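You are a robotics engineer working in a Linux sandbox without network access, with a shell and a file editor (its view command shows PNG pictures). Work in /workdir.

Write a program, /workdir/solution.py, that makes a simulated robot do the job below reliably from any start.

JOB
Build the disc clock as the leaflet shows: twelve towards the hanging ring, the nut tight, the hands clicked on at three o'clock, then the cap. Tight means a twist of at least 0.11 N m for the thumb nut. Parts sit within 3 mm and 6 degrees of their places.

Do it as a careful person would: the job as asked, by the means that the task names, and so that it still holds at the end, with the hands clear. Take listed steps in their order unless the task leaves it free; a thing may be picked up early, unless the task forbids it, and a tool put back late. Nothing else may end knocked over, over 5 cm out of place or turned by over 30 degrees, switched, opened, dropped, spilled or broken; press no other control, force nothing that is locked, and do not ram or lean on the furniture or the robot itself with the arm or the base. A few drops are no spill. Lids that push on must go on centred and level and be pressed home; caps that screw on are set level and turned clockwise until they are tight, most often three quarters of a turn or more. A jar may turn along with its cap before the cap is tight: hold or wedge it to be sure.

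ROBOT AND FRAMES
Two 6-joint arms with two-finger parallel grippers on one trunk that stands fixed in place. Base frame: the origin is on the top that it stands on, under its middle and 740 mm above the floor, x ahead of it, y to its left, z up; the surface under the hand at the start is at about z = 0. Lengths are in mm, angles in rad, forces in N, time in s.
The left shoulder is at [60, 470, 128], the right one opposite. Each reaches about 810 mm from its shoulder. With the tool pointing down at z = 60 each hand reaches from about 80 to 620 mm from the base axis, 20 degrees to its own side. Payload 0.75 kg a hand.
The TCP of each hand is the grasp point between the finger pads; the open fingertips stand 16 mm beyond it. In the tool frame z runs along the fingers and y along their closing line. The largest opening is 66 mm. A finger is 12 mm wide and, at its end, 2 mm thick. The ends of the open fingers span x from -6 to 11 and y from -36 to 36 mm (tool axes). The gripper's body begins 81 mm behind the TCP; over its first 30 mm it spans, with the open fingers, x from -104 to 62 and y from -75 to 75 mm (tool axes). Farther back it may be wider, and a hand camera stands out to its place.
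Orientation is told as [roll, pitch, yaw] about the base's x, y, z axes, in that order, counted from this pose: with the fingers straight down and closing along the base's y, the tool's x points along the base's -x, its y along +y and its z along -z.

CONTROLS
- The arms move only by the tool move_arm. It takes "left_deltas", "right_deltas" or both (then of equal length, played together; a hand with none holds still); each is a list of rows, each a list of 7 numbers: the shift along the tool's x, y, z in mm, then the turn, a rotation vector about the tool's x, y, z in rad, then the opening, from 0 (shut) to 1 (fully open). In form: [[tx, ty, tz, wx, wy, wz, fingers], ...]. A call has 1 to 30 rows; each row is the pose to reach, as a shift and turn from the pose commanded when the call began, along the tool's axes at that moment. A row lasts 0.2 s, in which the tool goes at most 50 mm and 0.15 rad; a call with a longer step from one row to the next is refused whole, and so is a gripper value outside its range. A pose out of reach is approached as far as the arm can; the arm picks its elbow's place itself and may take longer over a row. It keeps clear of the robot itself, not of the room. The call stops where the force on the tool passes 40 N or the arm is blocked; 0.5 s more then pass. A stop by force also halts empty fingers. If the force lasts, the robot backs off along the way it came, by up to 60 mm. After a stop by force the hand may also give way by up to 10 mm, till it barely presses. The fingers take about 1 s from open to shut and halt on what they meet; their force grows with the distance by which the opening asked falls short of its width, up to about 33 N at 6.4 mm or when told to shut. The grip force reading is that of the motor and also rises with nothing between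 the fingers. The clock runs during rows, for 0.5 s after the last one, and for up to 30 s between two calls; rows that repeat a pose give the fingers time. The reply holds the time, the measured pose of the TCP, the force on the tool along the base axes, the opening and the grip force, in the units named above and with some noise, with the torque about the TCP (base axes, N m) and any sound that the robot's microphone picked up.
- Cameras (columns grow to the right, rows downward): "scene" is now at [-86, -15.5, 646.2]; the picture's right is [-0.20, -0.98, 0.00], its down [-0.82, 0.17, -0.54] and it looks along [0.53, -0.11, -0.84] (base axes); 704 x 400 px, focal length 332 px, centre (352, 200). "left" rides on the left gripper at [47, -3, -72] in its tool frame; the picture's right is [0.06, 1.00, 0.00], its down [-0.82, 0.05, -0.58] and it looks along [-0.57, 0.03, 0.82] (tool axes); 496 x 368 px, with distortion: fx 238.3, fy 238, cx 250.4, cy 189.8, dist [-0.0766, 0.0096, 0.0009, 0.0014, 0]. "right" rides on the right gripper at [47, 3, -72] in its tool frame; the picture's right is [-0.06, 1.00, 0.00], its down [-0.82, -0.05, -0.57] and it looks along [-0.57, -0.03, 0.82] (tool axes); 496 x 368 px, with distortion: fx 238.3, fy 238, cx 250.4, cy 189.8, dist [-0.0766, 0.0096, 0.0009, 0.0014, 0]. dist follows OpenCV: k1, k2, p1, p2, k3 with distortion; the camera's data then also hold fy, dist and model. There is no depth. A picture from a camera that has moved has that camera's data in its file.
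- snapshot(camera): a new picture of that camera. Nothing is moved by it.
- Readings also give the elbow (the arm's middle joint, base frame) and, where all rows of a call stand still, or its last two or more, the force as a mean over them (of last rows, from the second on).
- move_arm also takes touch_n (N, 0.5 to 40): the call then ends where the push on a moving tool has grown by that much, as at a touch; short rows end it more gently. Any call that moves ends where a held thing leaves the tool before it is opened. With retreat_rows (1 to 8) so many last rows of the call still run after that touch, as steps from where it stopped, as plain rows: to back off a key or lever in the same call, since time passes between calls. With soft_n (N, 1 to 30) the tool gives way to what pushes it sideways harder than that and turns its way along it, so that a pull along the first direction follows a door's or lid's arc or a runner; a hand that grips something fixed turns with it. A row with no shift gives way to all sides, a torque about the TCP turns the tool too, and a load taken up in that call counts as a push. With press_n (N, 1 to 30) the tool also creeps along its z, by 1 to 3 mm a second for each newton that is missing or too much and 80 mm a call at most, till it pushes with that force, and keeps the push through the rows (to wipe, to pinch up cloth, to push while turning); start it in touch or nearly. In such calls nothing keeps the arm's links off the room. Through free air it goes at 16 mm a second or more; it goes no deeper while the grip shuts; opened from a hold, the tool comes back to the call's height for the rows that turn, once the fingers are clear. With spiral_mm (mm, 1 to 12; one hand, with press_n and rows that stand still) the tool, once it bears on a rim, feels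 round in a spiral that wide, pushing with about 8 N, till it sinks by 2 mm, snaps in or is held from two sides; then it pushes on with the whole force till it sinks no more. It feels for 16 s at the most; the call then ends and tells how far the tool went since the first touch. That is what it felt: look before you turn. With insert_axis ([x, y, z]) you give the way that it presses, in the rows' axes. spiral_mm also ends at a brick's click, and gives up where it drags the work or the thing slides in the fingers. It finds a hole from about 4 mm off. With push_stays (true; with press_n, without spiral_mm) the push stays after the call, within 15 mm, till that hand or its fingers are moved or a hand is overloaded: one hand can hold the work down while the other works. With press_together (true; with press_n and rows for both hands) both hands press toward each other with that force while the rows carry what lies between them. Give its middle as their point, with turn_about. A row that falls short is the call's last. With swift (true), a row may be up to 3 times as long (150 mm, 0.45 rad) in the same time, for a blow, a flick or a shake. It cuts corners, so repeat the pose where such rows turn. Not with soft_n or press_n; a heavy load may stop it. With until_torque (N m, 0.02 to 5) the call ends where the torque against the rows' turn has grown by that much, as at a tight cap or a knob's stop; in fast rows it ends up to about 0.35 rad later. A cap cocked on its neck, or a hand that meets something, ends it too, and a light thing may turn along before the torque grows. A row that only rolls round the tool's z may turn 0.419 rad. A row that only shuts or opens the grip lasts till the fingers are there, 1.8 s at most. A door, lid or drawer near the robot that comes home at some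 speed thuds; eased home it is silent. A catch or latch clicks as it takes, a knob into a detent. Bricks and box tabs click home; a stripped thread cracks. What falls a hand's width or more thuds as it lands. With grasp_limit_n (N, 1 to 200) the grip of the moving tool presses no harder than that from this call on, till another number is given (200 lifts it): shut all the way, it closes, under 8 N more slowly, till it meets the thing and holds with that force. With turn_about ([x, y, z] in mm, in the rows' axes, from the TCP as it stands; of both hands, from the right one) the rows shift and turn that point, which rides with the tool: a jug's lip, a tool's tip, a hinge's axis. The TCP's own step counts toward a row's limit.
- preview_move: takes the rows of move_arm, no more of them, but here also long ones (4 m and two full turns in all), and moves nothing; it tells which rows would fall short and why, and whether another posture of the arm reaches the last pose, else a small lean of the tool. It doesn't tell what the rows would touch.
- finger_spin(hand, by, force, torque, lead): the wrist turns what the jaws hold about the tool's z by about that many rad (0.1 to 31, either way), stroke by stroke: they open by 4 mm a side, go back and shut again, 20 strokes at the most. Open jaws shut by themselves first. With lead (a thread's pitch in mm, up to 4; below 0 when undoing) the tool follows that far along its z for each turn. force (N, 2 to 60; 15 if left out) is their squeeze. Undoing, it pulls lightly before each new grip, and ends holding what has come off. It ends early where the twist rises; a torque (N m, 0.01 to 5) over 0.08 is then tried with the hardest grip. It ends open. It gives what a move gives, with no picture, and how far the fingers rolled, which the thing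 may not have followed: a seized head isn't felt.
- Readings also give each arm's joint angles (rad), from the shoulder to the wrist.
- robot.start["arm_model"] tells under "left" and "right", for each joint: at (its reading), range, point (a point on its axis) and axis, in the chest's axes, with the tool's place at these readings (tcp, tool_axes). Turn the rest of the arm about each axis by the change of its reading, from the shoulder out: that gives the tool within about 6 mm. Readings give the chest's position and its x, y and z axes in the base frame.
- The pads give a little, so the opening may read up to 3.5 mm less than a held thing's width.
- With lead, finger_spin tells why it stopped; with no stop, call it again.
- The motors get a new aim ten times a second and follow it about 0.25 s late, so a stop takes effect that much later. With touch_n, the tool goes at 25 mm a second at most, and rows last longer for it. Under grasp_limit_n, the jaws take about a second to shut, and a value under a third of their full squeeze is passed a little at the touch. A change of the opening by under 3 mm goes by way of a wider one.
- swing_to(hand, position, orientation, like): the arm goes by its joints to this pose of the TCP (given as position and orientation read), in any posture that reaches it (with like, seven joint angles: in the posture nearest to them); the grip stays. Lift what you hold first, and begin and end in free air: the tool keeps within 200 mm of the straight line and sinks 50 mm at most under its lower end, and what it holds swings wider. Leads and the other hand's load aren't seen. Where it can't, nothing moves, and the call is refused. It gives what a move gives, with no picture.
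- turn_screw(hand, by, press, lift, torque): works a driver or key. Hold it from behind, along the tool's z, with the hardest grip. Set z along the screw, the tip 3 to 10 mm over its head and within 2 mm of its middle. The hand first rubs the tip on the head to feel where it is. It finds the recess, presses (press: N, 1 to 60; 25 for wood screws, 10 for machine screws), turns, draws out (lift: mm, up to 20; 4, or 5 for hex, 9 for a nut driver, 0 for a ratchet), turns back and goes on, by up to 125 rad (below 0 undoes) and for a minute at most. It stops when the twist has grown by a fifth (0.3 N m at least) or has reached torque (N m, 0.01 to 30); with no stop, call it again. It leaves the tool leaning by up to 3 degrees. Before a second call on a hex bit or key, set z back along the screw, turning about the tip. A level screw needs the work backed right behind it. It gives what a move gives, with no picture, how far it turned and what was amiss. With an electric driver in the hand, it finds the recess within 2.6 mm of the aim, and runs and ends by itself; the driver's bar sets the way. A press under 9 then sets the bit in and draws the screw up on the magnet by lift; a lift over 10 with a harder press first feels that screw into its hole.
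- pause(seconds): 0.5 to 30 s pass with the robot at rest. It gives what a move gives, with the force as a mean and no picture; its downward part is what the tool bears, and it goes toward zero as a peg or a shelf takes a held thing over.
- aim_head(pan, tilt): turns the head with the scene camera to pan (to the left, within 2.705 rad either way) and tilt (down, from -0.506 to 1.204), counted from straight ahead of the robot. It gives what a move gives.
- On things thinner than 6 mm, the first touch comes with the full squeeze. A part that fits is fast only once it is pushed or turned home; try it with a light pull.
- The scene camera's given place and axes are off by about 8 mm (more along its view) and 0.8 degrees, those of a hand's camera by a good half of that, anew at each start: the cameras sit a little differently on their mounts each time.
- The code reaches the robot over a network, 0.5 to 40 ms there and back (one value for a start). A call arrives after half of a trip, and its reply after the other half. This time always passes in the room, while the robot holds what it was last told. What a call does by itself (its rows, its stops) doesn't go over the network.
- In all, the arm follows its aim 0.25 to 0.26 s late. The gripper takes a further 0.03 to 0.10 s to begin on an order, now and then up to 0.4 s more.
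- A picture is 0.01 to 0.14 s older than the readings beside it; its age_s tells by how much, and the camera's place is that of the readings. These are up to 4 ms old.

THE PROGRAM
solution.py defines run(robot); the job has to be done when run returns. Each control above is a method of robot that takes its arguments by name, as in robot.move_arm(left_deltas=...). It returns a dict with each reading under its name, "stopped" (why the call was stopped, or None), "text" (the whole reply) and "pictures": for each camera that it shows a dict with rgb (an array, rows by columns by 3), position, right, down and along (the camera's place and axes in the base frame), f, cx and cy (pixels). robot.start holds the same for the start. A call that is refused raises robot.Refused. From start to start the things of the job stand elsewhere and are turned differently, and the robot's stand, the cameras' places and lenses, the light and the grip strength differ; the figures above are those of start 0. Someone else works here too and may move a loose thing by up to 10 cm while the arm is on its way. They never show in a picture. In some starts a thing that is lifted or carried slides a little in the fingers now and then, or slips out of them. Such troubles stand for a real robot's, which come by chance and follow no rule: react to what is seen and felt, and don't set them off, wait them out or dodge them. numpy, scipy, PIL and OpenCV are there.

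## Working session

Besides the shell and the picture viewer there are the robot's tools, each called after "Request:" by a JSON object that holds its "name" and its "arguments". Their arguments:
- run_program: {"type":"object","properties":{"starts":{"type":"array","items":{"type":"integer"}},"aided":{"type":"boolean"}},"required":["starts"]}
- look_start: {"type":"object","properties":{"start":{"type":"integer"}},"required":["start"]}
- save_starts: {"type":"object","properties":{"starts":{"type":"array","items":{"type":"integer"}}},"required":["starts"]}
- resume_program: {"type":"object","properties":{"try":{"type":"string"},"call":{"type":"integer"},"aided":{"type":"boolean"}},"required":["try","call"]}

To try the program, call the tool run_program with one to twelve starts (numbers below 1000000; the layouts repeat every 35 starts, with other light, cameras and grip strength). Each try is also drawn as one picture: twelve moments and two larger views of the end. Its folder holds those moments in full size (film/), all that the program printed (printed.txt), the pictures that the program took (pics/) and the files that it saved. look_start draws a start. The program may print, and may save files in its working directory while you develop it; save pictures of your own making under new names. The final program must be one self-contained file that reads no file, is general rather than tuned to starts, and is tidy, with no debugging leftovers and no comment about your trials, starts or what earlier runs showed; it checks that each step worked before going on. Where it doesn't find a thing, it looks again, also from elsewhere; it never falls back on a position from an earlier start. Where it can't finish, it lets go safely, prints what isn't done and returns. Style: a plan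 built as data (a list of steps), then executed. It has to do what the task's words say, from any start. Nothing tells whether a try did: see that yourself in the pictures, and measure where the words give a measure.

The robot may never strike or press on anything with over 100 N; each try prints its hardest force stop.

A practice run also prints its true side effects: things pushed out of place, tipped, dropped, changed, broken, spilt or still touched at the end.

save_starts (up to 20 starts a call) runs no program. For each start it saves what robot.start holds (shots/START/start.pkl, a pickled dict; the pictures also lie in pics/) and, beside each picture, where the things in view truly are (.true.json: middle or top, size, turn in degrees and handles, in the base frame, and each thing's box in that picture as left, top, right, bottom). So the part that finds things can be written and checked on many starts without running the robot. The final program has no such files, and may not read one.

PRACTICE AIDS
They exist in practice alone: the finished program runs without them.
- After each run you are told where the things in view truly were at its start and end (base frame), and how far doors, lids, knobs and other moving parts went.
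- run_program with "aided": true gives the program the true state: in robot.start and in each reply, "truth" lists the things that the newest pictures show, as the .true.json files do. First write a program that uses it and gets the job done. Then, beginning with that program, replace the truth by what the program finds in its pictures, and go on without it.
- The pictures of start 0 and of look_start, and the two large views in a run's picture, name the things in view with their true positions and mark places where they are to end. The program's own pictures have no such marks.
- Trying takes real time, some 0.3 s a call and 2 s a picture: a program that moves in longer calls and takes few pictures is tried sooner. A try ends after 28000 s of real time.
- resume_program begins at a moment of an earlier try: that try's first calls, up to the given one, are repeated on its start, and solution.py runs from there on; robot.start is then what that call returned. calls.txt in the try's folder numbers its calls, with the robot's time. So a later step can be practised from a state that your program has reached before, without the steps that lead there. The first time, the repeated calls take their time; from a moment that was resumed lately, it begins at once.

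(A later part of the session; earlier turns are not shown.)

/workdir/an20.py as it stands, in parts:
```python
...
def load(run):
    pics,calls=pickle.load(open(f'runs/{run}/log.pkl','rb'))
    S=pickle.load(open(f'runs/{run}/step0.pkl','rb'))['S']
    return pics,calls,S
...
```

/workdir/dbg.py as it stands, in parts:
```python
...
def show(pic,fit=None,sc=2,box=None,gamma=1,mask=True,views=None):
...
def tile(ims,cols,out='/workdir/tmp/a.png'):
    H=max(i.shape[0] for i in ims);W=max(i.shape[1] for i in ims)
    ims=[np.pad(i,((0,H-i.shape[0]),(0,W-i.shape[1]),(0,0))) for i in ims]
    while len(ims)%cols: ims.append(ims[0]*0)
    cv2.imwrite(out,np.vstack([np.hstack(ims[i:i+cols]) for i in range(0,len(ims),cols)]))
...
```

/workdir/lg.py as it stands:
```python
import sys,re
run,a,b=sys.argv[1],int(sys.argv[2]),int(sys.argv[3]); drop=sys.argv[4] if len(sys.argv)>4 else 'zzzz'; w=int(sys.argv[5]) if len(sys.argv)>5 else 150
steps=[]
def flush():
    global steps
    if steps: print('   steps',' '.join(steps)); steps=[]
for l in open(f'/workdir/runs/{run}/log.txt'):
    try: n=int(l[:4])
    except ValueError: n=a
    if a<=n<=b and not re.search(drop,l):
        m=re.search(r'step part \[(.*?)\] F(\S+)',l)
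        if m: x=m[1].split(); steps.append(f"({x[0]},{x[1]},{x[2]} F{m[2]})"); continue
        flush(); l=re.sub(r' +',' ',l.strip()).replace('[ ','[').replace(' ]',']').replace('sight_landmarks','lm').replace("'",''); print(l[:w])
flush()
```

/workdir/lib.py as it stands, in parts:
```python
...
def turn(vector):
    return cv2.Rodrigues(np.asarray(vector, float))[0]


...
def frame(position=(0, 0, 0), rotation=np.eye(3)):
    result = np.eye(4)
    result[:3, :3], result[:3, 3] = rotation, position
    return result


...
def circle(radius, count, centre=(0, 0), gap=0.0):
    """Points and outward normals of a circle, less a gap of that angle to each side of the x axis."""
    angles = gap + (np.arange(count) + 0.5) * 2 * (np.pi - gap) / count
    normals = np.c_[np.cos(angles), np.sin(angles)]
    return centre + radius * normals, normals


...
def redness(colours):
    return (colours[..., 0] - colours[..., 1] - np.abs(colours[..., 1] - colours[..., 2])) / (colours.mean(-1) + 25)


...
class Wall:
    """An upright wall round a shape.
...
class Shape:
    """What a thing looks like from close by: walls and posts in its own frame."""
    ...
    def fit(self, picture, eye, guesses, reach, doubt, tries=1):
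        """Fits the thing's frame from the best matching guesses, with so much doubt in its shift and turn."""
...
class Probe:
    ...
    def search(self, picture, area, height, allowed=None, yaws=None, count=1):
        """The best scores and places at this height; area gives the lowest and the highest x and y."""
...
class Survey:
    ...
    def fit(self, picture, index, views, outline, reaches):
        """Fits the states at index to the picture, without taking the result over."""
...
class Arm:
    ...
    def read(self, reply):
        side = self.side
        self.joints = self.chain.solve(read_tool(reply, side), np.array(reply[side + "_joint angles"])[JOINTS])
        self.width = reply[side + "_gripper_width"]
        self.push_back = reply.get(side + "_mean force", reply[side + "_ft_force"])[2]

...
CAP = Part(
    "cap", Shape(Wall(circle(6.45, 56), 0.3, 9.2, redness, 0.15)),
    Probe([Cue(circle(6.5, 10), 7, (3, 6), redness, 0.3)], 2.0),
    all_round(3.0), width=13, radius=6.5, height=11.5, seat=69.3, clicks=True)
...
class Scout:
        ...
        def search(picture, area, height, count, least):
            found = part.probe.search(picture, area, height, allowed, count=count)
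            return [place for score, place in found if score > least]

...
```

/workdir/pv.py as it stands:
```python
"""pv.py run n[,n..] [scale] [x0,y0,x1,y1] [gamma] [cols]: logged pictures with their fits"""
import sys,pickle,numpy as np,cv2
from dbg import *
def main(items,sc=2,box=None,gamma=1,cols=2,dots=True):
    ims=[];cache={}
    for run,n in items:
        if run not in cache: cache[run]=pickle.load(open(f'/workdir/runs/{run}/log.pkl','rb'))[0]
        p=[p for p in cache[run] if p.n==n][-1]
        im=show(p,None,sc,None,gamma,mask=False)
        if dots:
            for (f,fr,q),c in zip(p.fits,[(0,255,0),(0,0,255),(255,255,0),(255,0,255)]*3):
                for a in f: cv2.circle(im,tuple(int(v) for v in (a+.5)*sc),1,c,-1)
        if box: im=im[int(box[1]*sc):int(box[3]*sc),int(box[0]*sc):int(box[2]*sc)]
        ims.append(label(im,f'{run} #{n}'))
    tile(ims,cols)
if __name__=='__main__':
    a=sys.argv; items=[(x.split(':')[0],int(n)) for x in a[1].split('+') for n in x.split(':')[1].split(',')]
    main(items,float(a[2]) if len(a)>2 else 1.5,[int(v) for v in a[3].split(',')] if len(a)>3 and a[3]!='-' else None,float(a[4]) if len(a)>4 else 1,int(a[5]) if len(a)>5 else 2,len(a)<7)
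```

```bash
cd /workdir && grep -h "twist_nut" runs/037_*/log.txt | cut -c1-150; grep -H "locate \(hour\|minute\)" runs/037_*/log.txt | cut -c10-170
```

```text
 343 twist_nut 0.2 False before: nut 20 dial 3 tip [ 1.9  1.2 43.5] F4.2 T0.07 w22.6
 357 twist_nut 0.2 False before: nut -14 dial 3 tip [ 1.4  2.3 44. ] F5.9 T0.07 w22.4
 370 twist_nut 0.18 False before: nut -49 dial 3 tip [ 1.8  3.  44.5] F3.1 T0.05 w22.6
 383 twist_nut 0.17 False before: nut -81 dial 3 tip [ 2.9  2.8 44.1] F6.3 T0.04 w22.7
 404 twist_nut 0.2 True before: nut 94 dial 4 tip [ 0.5  0.2 42.8] F-0.1 T-0.08 w22.6
 416 twist_nut 0.2 True before: nut 80 dial 2 tip [ 0.1  2.9 42.7] F0.2 T-0.06 w22.6
 353 twist_nut 0.2 True before: nut -64 dial 2 tip [ 1.6  2.8 45.1] F0.6 T-0.09 w22.6
 365 twist_nut 0.2 False before: nut -76 dial 1 tip [ 0.5  2.6 41. ] F0.3 T-0.08 w22.3
 380 twist_nut 0.18 True before: nut -77 dial 0 tip [ 0.9  2.2 42.5] F0.4 T-0.03 w22.3
 331 twist_nut 0.2 True before: nut 93 dial 3 tip [-0.6  1.7 42.7] F0.6 T-0.04 w22.8
 343 twist_nut 0.2 True before: nut 83 dial 1 tip [-0.3  2.6 43.6] F0.0 T-0.16 w22.2
 331 twist_nut 0.2 True before: nut 51 dial 3 tip [-1.1  0.8 43.3] F1.6 T-0.15 w22.2
 345 twist_nut 0.2 True before: nut 37 dial 1 tip [-2.1  1.8 44.5] F1.1 T-0.18 w22.9
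 342 twist_nut 0.2 False before: nut 89 dial 1 tip [ 0.7  3.3 44.3] F2.5 T0.18 w22.4
 354 twist_nut 0.2 True before: nut 80 dial 0 tip [-0.3  3.1 43.7] F0.2 T-0.02 w22.2
 366 twist_nut 0.18 True before: nut 80 dial 0 tip [-0.1  2.3 42.3] F-0.2 T0.00 w22.2
start17/log.txt: 422 locate hour hand [ 140.6 -134.5   17.2] y-89.6 t1.0 <[ 137.7 -136.5   17. ] y-89 t0> probe 1.00
start17/log.txt: 424  locate hour hand [ 140.5 -134.7   17.2] y-89.8 t0.7 <[ 137.7 -136.5   17. ] y-89 t0> probe 0.97
start17/log.txt: 461 locate minute hand [125.6 -79.9  16.1] y-0.2 t1.1 <[121.5 -82.4  17. ] y1 t0> probe 0.97
start17/log.txt: 463  locate minute hand [126.2 -80.7  16.2] y0.2 t0.3 <[121.5 -82.4  17. ] y1 t0> probe 0.95
start17/log.txt: 505  locate minute hand [191.6  38.1  60.2] y25.3 t3.4 <[187.   38.3  57. ] y26 t3> probe 0.95
start21/log.txt: 386 locate hour hand [ 140.2 -128.5   16.8] y-89.4 t1.1 <[ 136.7 -133.5   17. ] y-89 t0> probe 1.00
start21/log.txt: 388  locate hour hand [ 140.1 -128.6   16.8] y-89.6 t1.2 <[ 136.7 -133.5   17. ] y-89 t0> probe 1.00
start21/log.txt: 421 locate minute hand [125.5 -71.8   9.8] y-0.3 t1.1 <[120.5 -79.4  17. ] y1 t0> probe 1.00
start21/log.txt: 423  locate minute hand [128.6 -74.8  11.3] y0.7 t3.4 <[120.5 -79.4  17. ] y1 t0> probe 0.95
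start21/log.txt: 497 locate minute hand [157.6 -98.    8.1] y-169.8 t2.6 <[ 155.2 -104.2    3. ] y-171 t8> probe 0.97
start21/log.txt: 499  locate minute hand [159.1 -98.7   8.4] y-171.1 t5.6 <[ 155.2 -104.2    3. ] y-171 t8> probe 0.92
start25/log.txt: 349 locate hour hand [ 135.5 -178.7   17.2] y-90.0 t1.1 <[ 138.  -179.5   17. ] y-90 t0> probe 1.00
start25/log.txt: 351  locate hour hand [ 135.3 -178.8   17.3] y-90.0 t0.9 <[ 138.  -179.5   17. ] y-90 t0> probe 0.98
start25/log.txt: 385 locate minute hand [ 120.9 -121.3    9.8] y-0.9 t1.4 <[ 122.5 -125.    17. ] y0 t0> probe 0.99
start25/log.txt: 387  locate minute hand [ 119.8 -124.1   17.1] y0.2 t2.0 <[ 122.5 -125.    17. ] y0 t0> probe 0.94
start25/log.txt: 413 locate minute hand [   5.6 -158.6   -0.9] y-65.5 t1.4 <[   8.6 -159.8   -6. ] y-65 t8> probe 0.97
start25/log.txt: 415  locate minute hand [   5.2 -158.3   -1.1] y-65.2 t3.3 <[   8.6 -159.8   -6. ] y-65 t8> probe 0.95
start34/log.txt: 351 locate hour hand [  88.  -180.2   17.7] y-90.2 t0.3 <[  88.  -179.5   17. ] y-90 t0> probe 0.96
start34/log.txt: 353  locate hour hand [  87.9 -180.5   17.6] y-90.3 t0.6 <[  88.  -179.5   17. ] y-90 t0> probe 0.96
start34/log.txt: 389 locate minute hand [  73.7 -125.1   16.4] y-0.7 t1.5 <[  72.5 -125.    17. ] y0 t0> probe 0.96
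start34/log.txt: 391  locate minute hand [  73.1 -125.5   16.6] y-0.0 t0.5 <[  72.5 -125.    17. ] y0 t0> probe 0.96
start6/log.txt: 372 locate hour hand [ 145.  -176.7   16.6] y-90.0 t0.3 <[ 138.  -179.5   17. ] y-90 t0> probe 0.99
start6/log.txt: 374  locate hour hand [ 145.  -176.9   16.8] y-89.9 t0.5 <[ 138.  -179.5   17. ] y-90 t0> probe 0.98
start6/log.txt: 406 locate minute hand [ 130.2 -121.6   16.2] y-0.1 t0.6 <[ 122.5 -125.    17. ] y0 t0> probe 0.97
start6/log.txt: 408  locate minute hand [ 130.8 -122.    16.1] y0.3 t0.2 <[ 122.5 -125.    17. ] y0 t0> probe 0.95
```

```bash
cd /workdir && cat holds.py | head -30; for r in runs/03[0-9]*; do grep -H -A3 "check_hold >" $r/log.txt 2>/dev/null | grep "check_hold" | sed 's/runs\///; s/\/log.txt//' ; done > tmp/h.txt; python3 - <<'E'
import re,numpy as np
L=open('/workdir/tmp/h.txt').read().split('\n')
prev=None
for i,l in enumerate(L):
    m=re.search(r'^(\S+?)[:-] *(\d+) +check_hold > was \[(.*?)\] y(\S+) t(\S+) truth-in-tool \[(.*?)\] <\[(.*?)\] y(\S+) t(\S+)>',l)
    if not m: continue
    n=re.search(r'check_hold \[(.*?)\] y(\S+) t(\S+) w(\S+)',L[i+1]) if '>' not in L[i+1] else None
    was=np.array(m[3].split(),float); tt=np.array(m[6].split(),float); z=float(m[7].split()[2])
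    now=np.array(n[1].split(),float) if n else None
    if prev and prev[0]==m[1] and int(m[2])-prev[1]<6:
        d=None if now is None else now-was
        if d is None or abs(d).max()>1.3 or abs(tt[2]-prev[2][2])>2.5 or abs(float(n[2])-float(m[4]))>3:
            print(m[1],m[2],'w',n[4] if n else '', 'fit d',None if d is None else d.round(1),'dyaw',None if not n else round(float(n[2])-float(m[4])),'tilt',m[5],n[3] if n else '','true dz',round(tt[2]-prev[2][2],1),'true tilt',prev[3],m[9])
    prev=m[1],int(m[2]),tt,m[9]
E
```

```text
"""collect in-hand checks: list of (run, n, part, picture, was, result)"""
import re,glob,pickle,sys,numpy as np,devrun
from dbg import *
def collect(pattern):
    out=[]
    for d in sorted(glob.glob(f'/workdir/runs/{pattern}')):
        try: P={p.n:p for p in pickle.load(open(d+'/log.pkl','rb'))[0]}
        except Exception: continue
        part=None
        for l in open(d+'/log.txt'):
            m=re.search(r'(pick_up|put_on) > (.*)',l)
            if m: part=m[2].strip()
            if 'check_hold >' in l: out.append((d.split('/')[-1],int(l[:4]),part,P[int(l[:4])]))
    return out
if __name__=='__main__':
    import cv2
    sc=float(sys.argv[3]); box=[int(v) for v in sys.argv[4].split(',')]; ims=[]
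    for run,n,part,p in collect(sys.argv[1]):
        if part==sys.argv[2]:
            im=show(p,None,sc,None,0.8,mask=False)
            for (f,fr,q),c in zip(p.fits,[(0,255,0),(0,0,255)]):
                for a in f: cv2.circle(im,tuple(int(v) for v in (a+.5)*sc),1,c,-1)
            ims.append(label(im[int(box[1]*sc):int(box[3]*sc),int(box[0]*sc):int(box[2]*sc)].copy(),f'{run[4:]} #{n} '+' '.join(f'{q:.2f}' for _,_,q in p.fits)))
    tile(ims[:int(sys.argv[6]) if len(sys.argv)>6 else 12],int(sys.argv[5]))
030_start1 156 w 9.6 fit d [0. 0. 0.] dyaw 360 tilt 0.5 0.9 true dz -0.4 true tilt 1 1
030_start1 223 w 22.4 fit d [-2.3  0.   4.1] dyaw 0 tilt 0.2 3.5 true dz -0.3 true tilt 1 1
030_start18 52 w 54.9 fit d [0. 0. 0.] dyaw 0 tilt 0.3 0.4 true dz -3.4 true tilt 11 1
030_start18 77 w 54.9 fit d [ 0. -0.  0.] dyaw 0 tilt 0.2 0.2 true dz -2.6 true tilt 8 0
030_start31 44 w 54.8 fit d [0.  0.  0.2] dyaw 0 tilt 0.2 0.3 true dz -4.9 true tilt 9 0
030_start31 170 w 22.4 fit d [ 1.8  0.2 -0.4] dyaw 0 tilt 2.7 1.5 true dz 0.3 true tilt 1 2
030_start31 455 w 12.0 fit d [ 5.4 -0.9  6.7] dyaw 0 tilt 1.1 6.1 true dz 0.5 true tilt 0 1
030_start4 37 w 55.1 fit d [0.1 0.  0.1] dyaw 0 tilt 0.5 0.6 true dz -3.1 true tilt 11 0
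030_start4 169 w 24.0 fit d [ 0.5  0.1 -0.5] dyaw -360 tilt 1.5 0.6 true dz 0.3 true tilt 1 2
037_start12 38 w 54.9 fit d [0.2 0.1 0. ] dyaw 0 tilt 0.7 0.6 true dz -3.4 true tilt 8 0
037_start17 518 w 13.9 fit d [0.1 0.  0. ] dyaw 360 tilt 2.1 2.2 true dz -2.9 true tilt 2 0
037_start21 434 w 13.9 fit d [ 0.   0.  -0.2] dyaw 0 tilt 3.5 3.4 true dz 2.8 true tilt 1 4
037_start25 37 w 55.0 fit d [0.3 0.  6.2] dyaw 0 tilt 0.4 0.8 true dz 6.6 true tilt 0 1
037_start25 397 w  fit d None dyaw None tilt 2.5  true dz 0.0 true tilt 0 2
037_start25 427 w 13.0 fit d [-0.1 -0.2  0.6] dyaw 0 tilt 3.5 3.5 true dz -2.8 true tilt 7 3
037_start25 463 w 11.8 fit d [-0.5 -0.1  1.6] dyaw 0 tilt 1.5 1.1 true dz -0.4 true tilt 1 1
037_start34 39 w 55.0 fit d [0.1 0.  0. ] dyaw 0 tilt 0.3 0.3 true dz -4.9 true tilt 10 0
037_start34 173 w 22.0 fit d [-0.8  0.   1.5] dyaw 0 tilt 0.9 0.6 true dz 1.0 true tilt 1 1
037_start34 225 w 22.2 fit d [-0.5  0.   3.9] dyaw 0 tilt 0.1 0.1 true dz 3.6 true tilt 1 1
037_start6 456 w 11.5 fit d [-2.2 -0.1  5.5] dyaw 0 tilt 2.7 1.1 true dz 1.0 true tilt 0 3
037_start6 540 w 11.4 fit d [-0.4  0.1  1.4] dyaw 0 tilt 2.0 3.0 true dz 0.3 true tilt 1 2
```

```bash
cd /workdir && python3 lg.py 037_start17 461 525 'search|fit #' 170 | head -70; echo; python3 lg.py 037_start25 385 400 'search' 170 | head -40
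```

```text
461 lm #461 right {board: 51, plaque: 38} pl [191.1 39.4 0.] y0.2 t0.0 <[187. 38.8 0.] y1 t0>
461 locate minute hand [125.6 -79.9 16.1] y-0.2 t1.1 <[121.5 -82.4 17.] y1 t0> probe 0.97
461 pick_up > minute hand
462 travel right [128.6 -80. 54.6] J5 1.39 err [-1.2 1.4 -1.2] clr 65 w29.8
463 lm #463 right {board: 38} pl [191.1 39.3 0.] y0.2 t0.0 <[187. 38.8 0.] y1 t0>
463 locate minute hand [126.2 -80.7 16.2] y0.2 t0.3 <[121.5 -82.4 17.] y1 t0> probe 0.95
467 land [-1.4 -0.9 -2.] tip [127.8 -81.6 28.8] F0.3 T-0.01 w29.8
470 push 0 tip [129.1 -80.7 17.6] F-0.4 T-0.05 w29.8
470 come_down err [-0.2 -0. -1.1] tip [129.1 -80.7 17.6] F-0.4 T-0.05 w29.8
471 grip 0 tip [128.4 -80.7 17.6] F-0.2 T-0.04 w13.9
472 go err [-0.7 -0.1 -0.] part [-65.4 -119.9 31.3] F-2.1 T-0.05 w13.9
473 check_hold > was [2.9 0. 17.4] y179.6 t0.3 truth-in-tool [7. -1.8 16.7] <[121.5 -82.4 32.] y1 t0>
473 check_hold [2.2 -0. 17.7] y179.5 t0.3 w13.9
473 put_on > minute hand
474 travel right [193.2 39.3 102.7] J5 1.31 err [0.9 1.2 0.4] clr 106 w13.9
475 lm #475 right {plaque: 52} pl [191. 39.1 0.] y0.2 t0.0 <[187. 38.8 0.] y1 t0>
475 check_hold > was [2.2 -0. 17.7] y179.5 t0.3 truth-in-tool [7.6 -0. 17.2] <[186.5 41. 86.] y0 t1>
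475 check_hold [2.3 -0.1 17.5] y179.5 t0.4 w13.9
483 land [-1.8 -0.7 -0.4] part [-1.7 -0.2 76.6] F0.9 T0.04 w13.4
483 lower > minute hand
   steps (-1.6,0.,75.5 F0.8) (-1.7,-0.5,72.5 F1.7) (-2.,0.4,72.1 F7.0)
491 wiggle [-2. 0.4 72.1] (1.5,) part [0.2 -0.8 66.4] F1.0 T0.03 w13.1
   steps (0.3,-0.8,64.5 F1.8) (0.5,-0.7,63.2 F1.4) (0.4,-0.4,60.5 F1.8)
495 push 3 part [0.5 -0.6 60.1] F2.0 T0.06 w13.1
496 !! heard: snap
496 push 5 part [0.2 -0.7 59.3] F9.6 T0.01 w13.1
497 !! heard: pop
497 push 0 tip [2.5 -1.2 61.] F-1.4 T0.03 w13.1
498 grip 24.1 tip [3. 0.3 60.9] F0.2 T0.02 w24.1
499 go err [-0.7 -0.6 0.4] tip [2.2 -0.3 79.3] F-1.4 T0.01 w24.1
500 travel right [176.1 38. 114.] J5 1.26 err [-2.7 -0.1 -1.8] clr 86 w66.0
501 lm #501 right {plaque: 78} pl [191.4 38.6 0.] y0.2 t0.0 <[187. 38.8 0.] y1 t0>
501 inspect minute hand [0.1 -0.3 0.3] y17.9 t0.1 <[187. 38.3 57.] y26 t3> <[187. 38.8 0.] y1 t0>
501 TROUBLE the minute hand is not in its place
502 travel right [176.4 37.6 114.] J5 1.26 err [2. -0.9 -1.7] clr 92 w66.0
503 lm #503 right {plaque: 73} pl [191.3 38.5 0.] y0.2 t0.0 <[187. 38.8 0.] y1 t0>
503 inspect minute hand [-0.4 -0.4 1.2] y17.2 t0.1 <[187. 38.3 57.] y26 t3> <[187. 38.8 0.] y1 t0>
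503 pick_up > minute hand
504 travel right [193.8 39. 99.7] J5 0.99 err [3.7 -3. -1.6] clr 96 w30.0
505 lm #505 right {board: 15, plaque: 54} pl [191.7 38.4 0.] y0.3 t0.0 <[187. 38.8 0.] y1 t0>
505 locate minute hand [191.6 38.1 60.2] y25.3 t3.4 <[187. 38.3 57.] y26 t3> probe 0.95
509 land [-0.3 -0.4 -0.8] tip [2.5 0.6 73.9] F-0.5 T0.02 w30.0
513 push 0 tip [2.6 1.5 63.3] F-0.0 T0.00 w30.0
513 come_down err [-0.3 0.5 0.6] tip [2.6 1.5 63.3] F-0.0 T0.00 w30.0
514 grip 0 tip [2.8 2.1 62.5] F0.4 T0.03 w13.9
515 go err [-1. -0.3 -2.8] part [-1.2 -0.8 70.8] F-2.5 T-0.02 w13.9
516 check_hold > was [3.2 0. 19.1] y180.0 t3.5 truth-in-tool [8.3 2.1 20.9] <[185. 37.3 69.] y26 t2>
516 check_hold [3.3 -0.1 19.3] y-180.0 t2.1 w13.9
516 put_on > minute hand
517 travel right [194.2 38.6 104.5] J5 1.31 err [0.3 -0.9 -2.2] clr 103 w13.9
518 lm #518 right {plaque: 53} pl [191.7 38.5 0.] y0.2 t0.0 <[186. 38. 0.] y0 t0>
518 check_hold > was [3.3 -0.1 19.3] y-180.0 t2.1 truth-in-tool [8.5 -0.1 18.] <[186.5 38. 84.] y0 t0>
518 check_hold [3.4 -0.1 19.3] y179.9 t2.2 w13.9
521 land [0.3 -0.5 -0.4] part [0.4 0. 76.6] F-0.2 T0.01 w13.9
521 lower > minute hand
   steps (0.6,1.1,76.3 F0.9) (0.5,-0.4,72.8 F-0.6) (0.8,1.5,72. F8.3)

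385 lm #385 right {board: 50, plaque: 47} pl [176. 34.4 0.] y-93.8 t0.0 <[178.6 33. 0.] y-94 t0>
385 fit #385 [120.9 -121.3 9.8] y-0.9 t1.4 q0.98 s1
385 locate minute hand [120.9 -121.3 9.8] y-0.9 t1.4 <[122.5 -125. 17.] y0 t0> probe 0.99
385 pick_up > minute hand
386 travel right [117.8 -121.3 48.3] J5 -1.76 err [0.8 -0.4 -0.5] clr 64 w29.5
387 lm #387 right {board: 34} pl [176. 34.4 0.] y-93.8 t0.0 <[178.6 33. 0.] y-94 t0>
387 fit #387 [119.8 -124.1 17.1] y0.2 t2.0 q0.98 s1
387 locate minute hand [119.8 -124.1 17.1] y0.2 t2.0 <[122.5 -125. 17.] y0 t0> probe 0.94
389 land [0.5 0.5 0.] tip [117.5 -123.6 31.6] F0.7 T0.03 w29.5
392 push 0 tip [117. -124.3 20.3] F-0.9 T0.01 w29.5
392 come_down err [0. -0.3 0.7] tip [117. -124.3 20.3] F-0.9 T0.01 w29.5
393 grip 0 tip [117.8 -124. 20.4] F-0.1 T0.02 w13.8
394 go err [-0.2 -0.4 1.6] part [-56.3 -158.8 32.] F-1.8 T0.05 w13.8
395 check_hold > was [2.9 0. 19.2] y0.0 t1.9 truth-in-tool [4.7 1.6 19.2] <[121.5 -126. 32.] y0 t0>
395 fit #395 [2.4 -0. 18.8] y-0.1 t2.5 q0.92 s0
395 check_hold [2.4 -0. 18.8] y-0.1 t2.5 w13.8
395 put_on > minute hand
396 travel right [176. 37.7 103.7] J5 -0.18 err [1.6 -0. 1.4] clr 76 w13.0
397 lm #397 right {plaque: 56} pl [175.9 34.5 0.] y-93.8 t0.0 <[178.6 33. 0.] y-94 t0>
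397 check_hold > was [2.4 -0. 18.8] y-0.1 t2.5 truth-in-tool [2.9 -2.6 19.2] <[179.7 33.7 86.] y-75 t2>
397 fit #397 [1.9 0.3 18.9] y-5.9 t2.1 q0.34 s0
397 fit #397 [2.3 -0.3 18.9] y-4.8 t0.4 q0.45 s4
397 TROUBLE the minute hand does not show in the fingers
397 lay_down > minute hand
398 travel right [119.8 -124.1 114.] J5 -0.29 err [-0.3 -0.6 0.9] clr 57 w13.0
399 lm #399 right {board: 58, plaque: 33} pl [176. 34.5 0.] y-93.8 t0.0 <[178.6 33. 0.] y-94 t0>
400 travel right [3.6 -155.7 37.4] J5 0.06 err [0.1 -1.6 -0.6] clr 26 w13.0
```

```bash
cd /workdir && python3 pv.py 037_start6:454,456,540+037_start25:463 7 205,165,295,255 0.8 4
```

```text
(no output)
```

View /workdir/tmp/a.png

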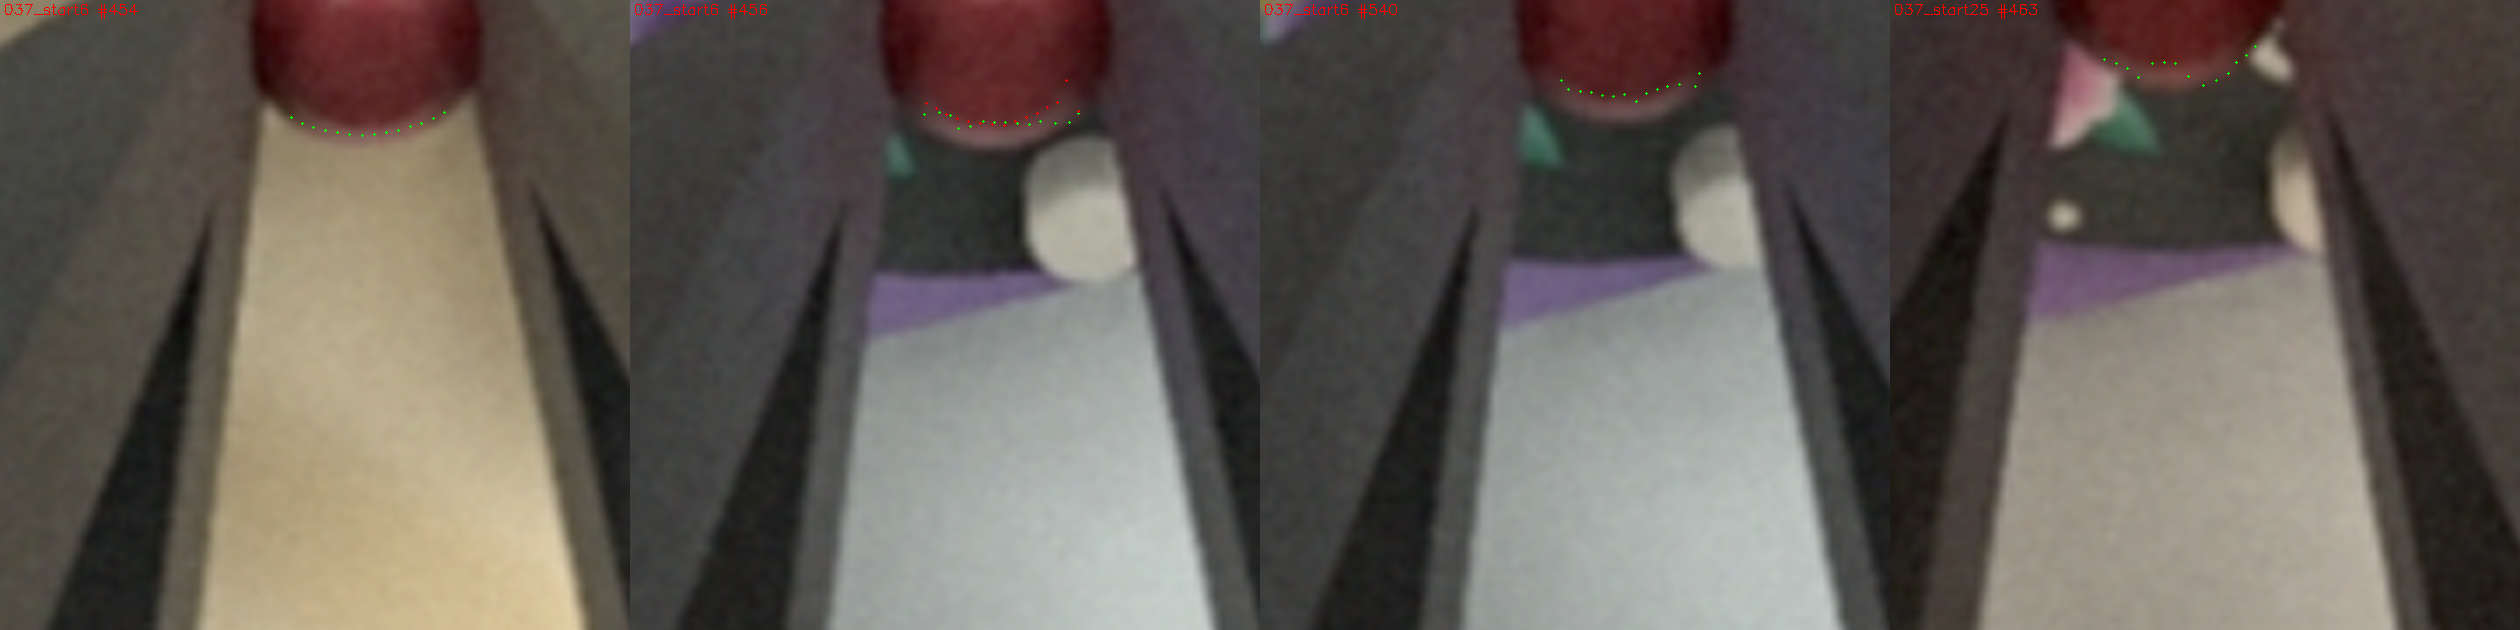

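```bash
cd /workdir && cat > tc.py <<'E'
import re,glob,pickle,sys,numpy as np,devrun,lib,cv2
from lib import *
from dbg import *
devrun.log=lambda *a:None
lib.Shape.fit=lib.Shape.fit.__wrapped__
def sat(c): return np.minimum(redness(c),0.4)
shapes={'old':CAP.shape,'sat':Shape(Wall(circle(6.5,56),0.0,9.6,sat,0.15))}
ims=[]
for d in sorted(glob.glob('runs/03[0-9]*')):
    try: L=open(d+'/log.txt').read().split('\n')
    except: continue
    P=None; part=None
    for l in L:
        m=re.search(r'(pick_up|put_on) > (.*)',l)
        if m: part=m[2].strip()
        m=re.search(r'^ *(\d+) +check_hold > was \[(.*?)\] y(\S+) t(\S+) truth-in-tool \[(.*?)\]',l)
        if m and part=='cap':
            P=P or {p.n:p for p in pickle.load(open(d+'/log.pkl','rb'))[0]}
            p=P[int(m[1])]; p.rgb=p.rgb.astype('f4'); x=np.array(m[2].split(),float); out=[]
            g=frame(x,turn([0,np.pi,0]))
            for k,s in shapes.items():
                f=s.fit(p,p.mount,[g],(3,8),[3,1,5,.015,.03,.05]); out.append(f"{k} {f.frame[:3,3]} q{f.quality:.2f}")
            print(d[5:],m[1],'was',x,'true z',m[5].split()[2],' | '.join(out))
            im=show(p,None,6,None,0.8,mask=False)
            for _,e in f.edges:
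                for a in e.found: cv2.circle(im,tuple(int(v) for v in (a+.5)*6),1,(0,255,0),-1)
            ims.append(im[135*6:200*6,220*6:285*6].copy())
tile(ims[-12:],6)
E
python3 tc.py
```

```text
030_start26 404 was [ 2.3 -0.  19.1] true z 18.6 old [ 1.5  0.  19.2] q1.00 | sat [ 0.9 -0.1 20.6] q1.00
030_start26 406 was [ 1.6 -0.  19. ] true z 18.4 old [ 2.1 -0.1 17.8] q0.93 | sat [ 1.5 -0.2 19.4] q0.94
030_start31 453 was [ 2.7  0.  18.5] true z 17.5 old [ 2.  -0.1 20.9] q0.97 | sat [ 1.9 -0.1 20.8] q0.97
030_start31 455 was [ 2.7 -0.1 18.9] true z 18. old [ 2.4 -0.2 20.3] q0.77 | sat [ 2.4 -0.2 19.9] q0.76
030_start4 416 was [ 3.2  0.  19.1] true z 17.7 old [ 2.6 -0.2 19. ] q0.93 | sat [ 2.2 -0.2 20. ] q0.93
030_start4 418 was [ 2.6 -0.1 18.9] true z 17.3 old [ 3.4 -0.  17.2] q0.93 | sat [ 2.7 -0.1 18.9] q0.93
034_start23 504 was [ 4.1 -0.  19.2] true z 18.3 old [ 4.1 -0.1 20.4] q0.94 | sat [ 3.8 -0.2 21.2] q1.00
034_start23 506 was [ 4.3 -0.  19.7] true z 18.1 old [ 4.6 -0.1 19.7] q0.84 | sat [ 4.7 -0.1 19.2] q0.91
037_start17 551 was [ 4.5  0.  18. ] true z 18.3 old [ 4.1 -0.2 18.5] q1.00 | sat [ 3.2 -0.2 20.4] q1.00
037_start17 554 was [ 4.2 -0.1 18.5] true z 17.6 old [ 4.2 -0.  18.7] q0.90 | sat [ 3.8  0.1 19.5] q0.93
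037_start21 574 was [ 2.7  0.  19. ] true z 18.9 old [ 2.  -0.1 20.8] q0.97 | sat [ 1.2 -0.  22.3] q0.93
037_start21 576 was [ 2.5  0.  19.6] true z 19. old [ 2.2 -0.1 20.6] q0.93 | sat [ 2.  -0.1 21. ] q0.90
037_start25 461 was [ 2.   0.  18.4] true z 18.4 old [ 0.5 -0.2 20.6] q0.97 | sat [ 0.3 -0.2 20.9] q0.97
037_start25 463 was [ 1.1  0.  19.1] true z 18. old [ 2.2 -0.  16.9] q0.87 | sat [ 1.5 -0.2 18.5] q0.86
037_start34 433 was [ 2.  -0.  19.3] true z 19.4 old [ 1.2 -0.1 21.9] q0.97 | sat [ 1.1 -0.2 21.7] q0.94
037_start34 435 was [ 1.7 -0.2 20.5] true z 18.4 old [ 2.1 -0.  20. ] q0.78 | sat [ 1.8 -0.2 20.5] q1.00
037_start6 454 was [ 2.4 -0.  19. ] true z 18.1 old [ 0.8 -0.1 22.8] q0.97 | sat [ 0.5 -0.1 23.2] q0.97
037_start6 456 was [ 1.9 -0.1 20.3] true z 19.1 old [-0.4 -0.2 25.8] q0.97 | sat [ 2.2 -0.3 19.9] q0.90
037_start6 538 was [ 3.4 -0.1 21.3] true z 20.6 old [ 1.9 -0.2 23.6] q0.97 | sat [ 1.1 -0.2 24.9] q0.97
037_start6 540 was [ 2.3 -0.3 22.6] true z 20.9 old [ 3.7 -0.2 19.8] q0.83 | sat [ 2.8 -0.3 21.6] q0.90
```

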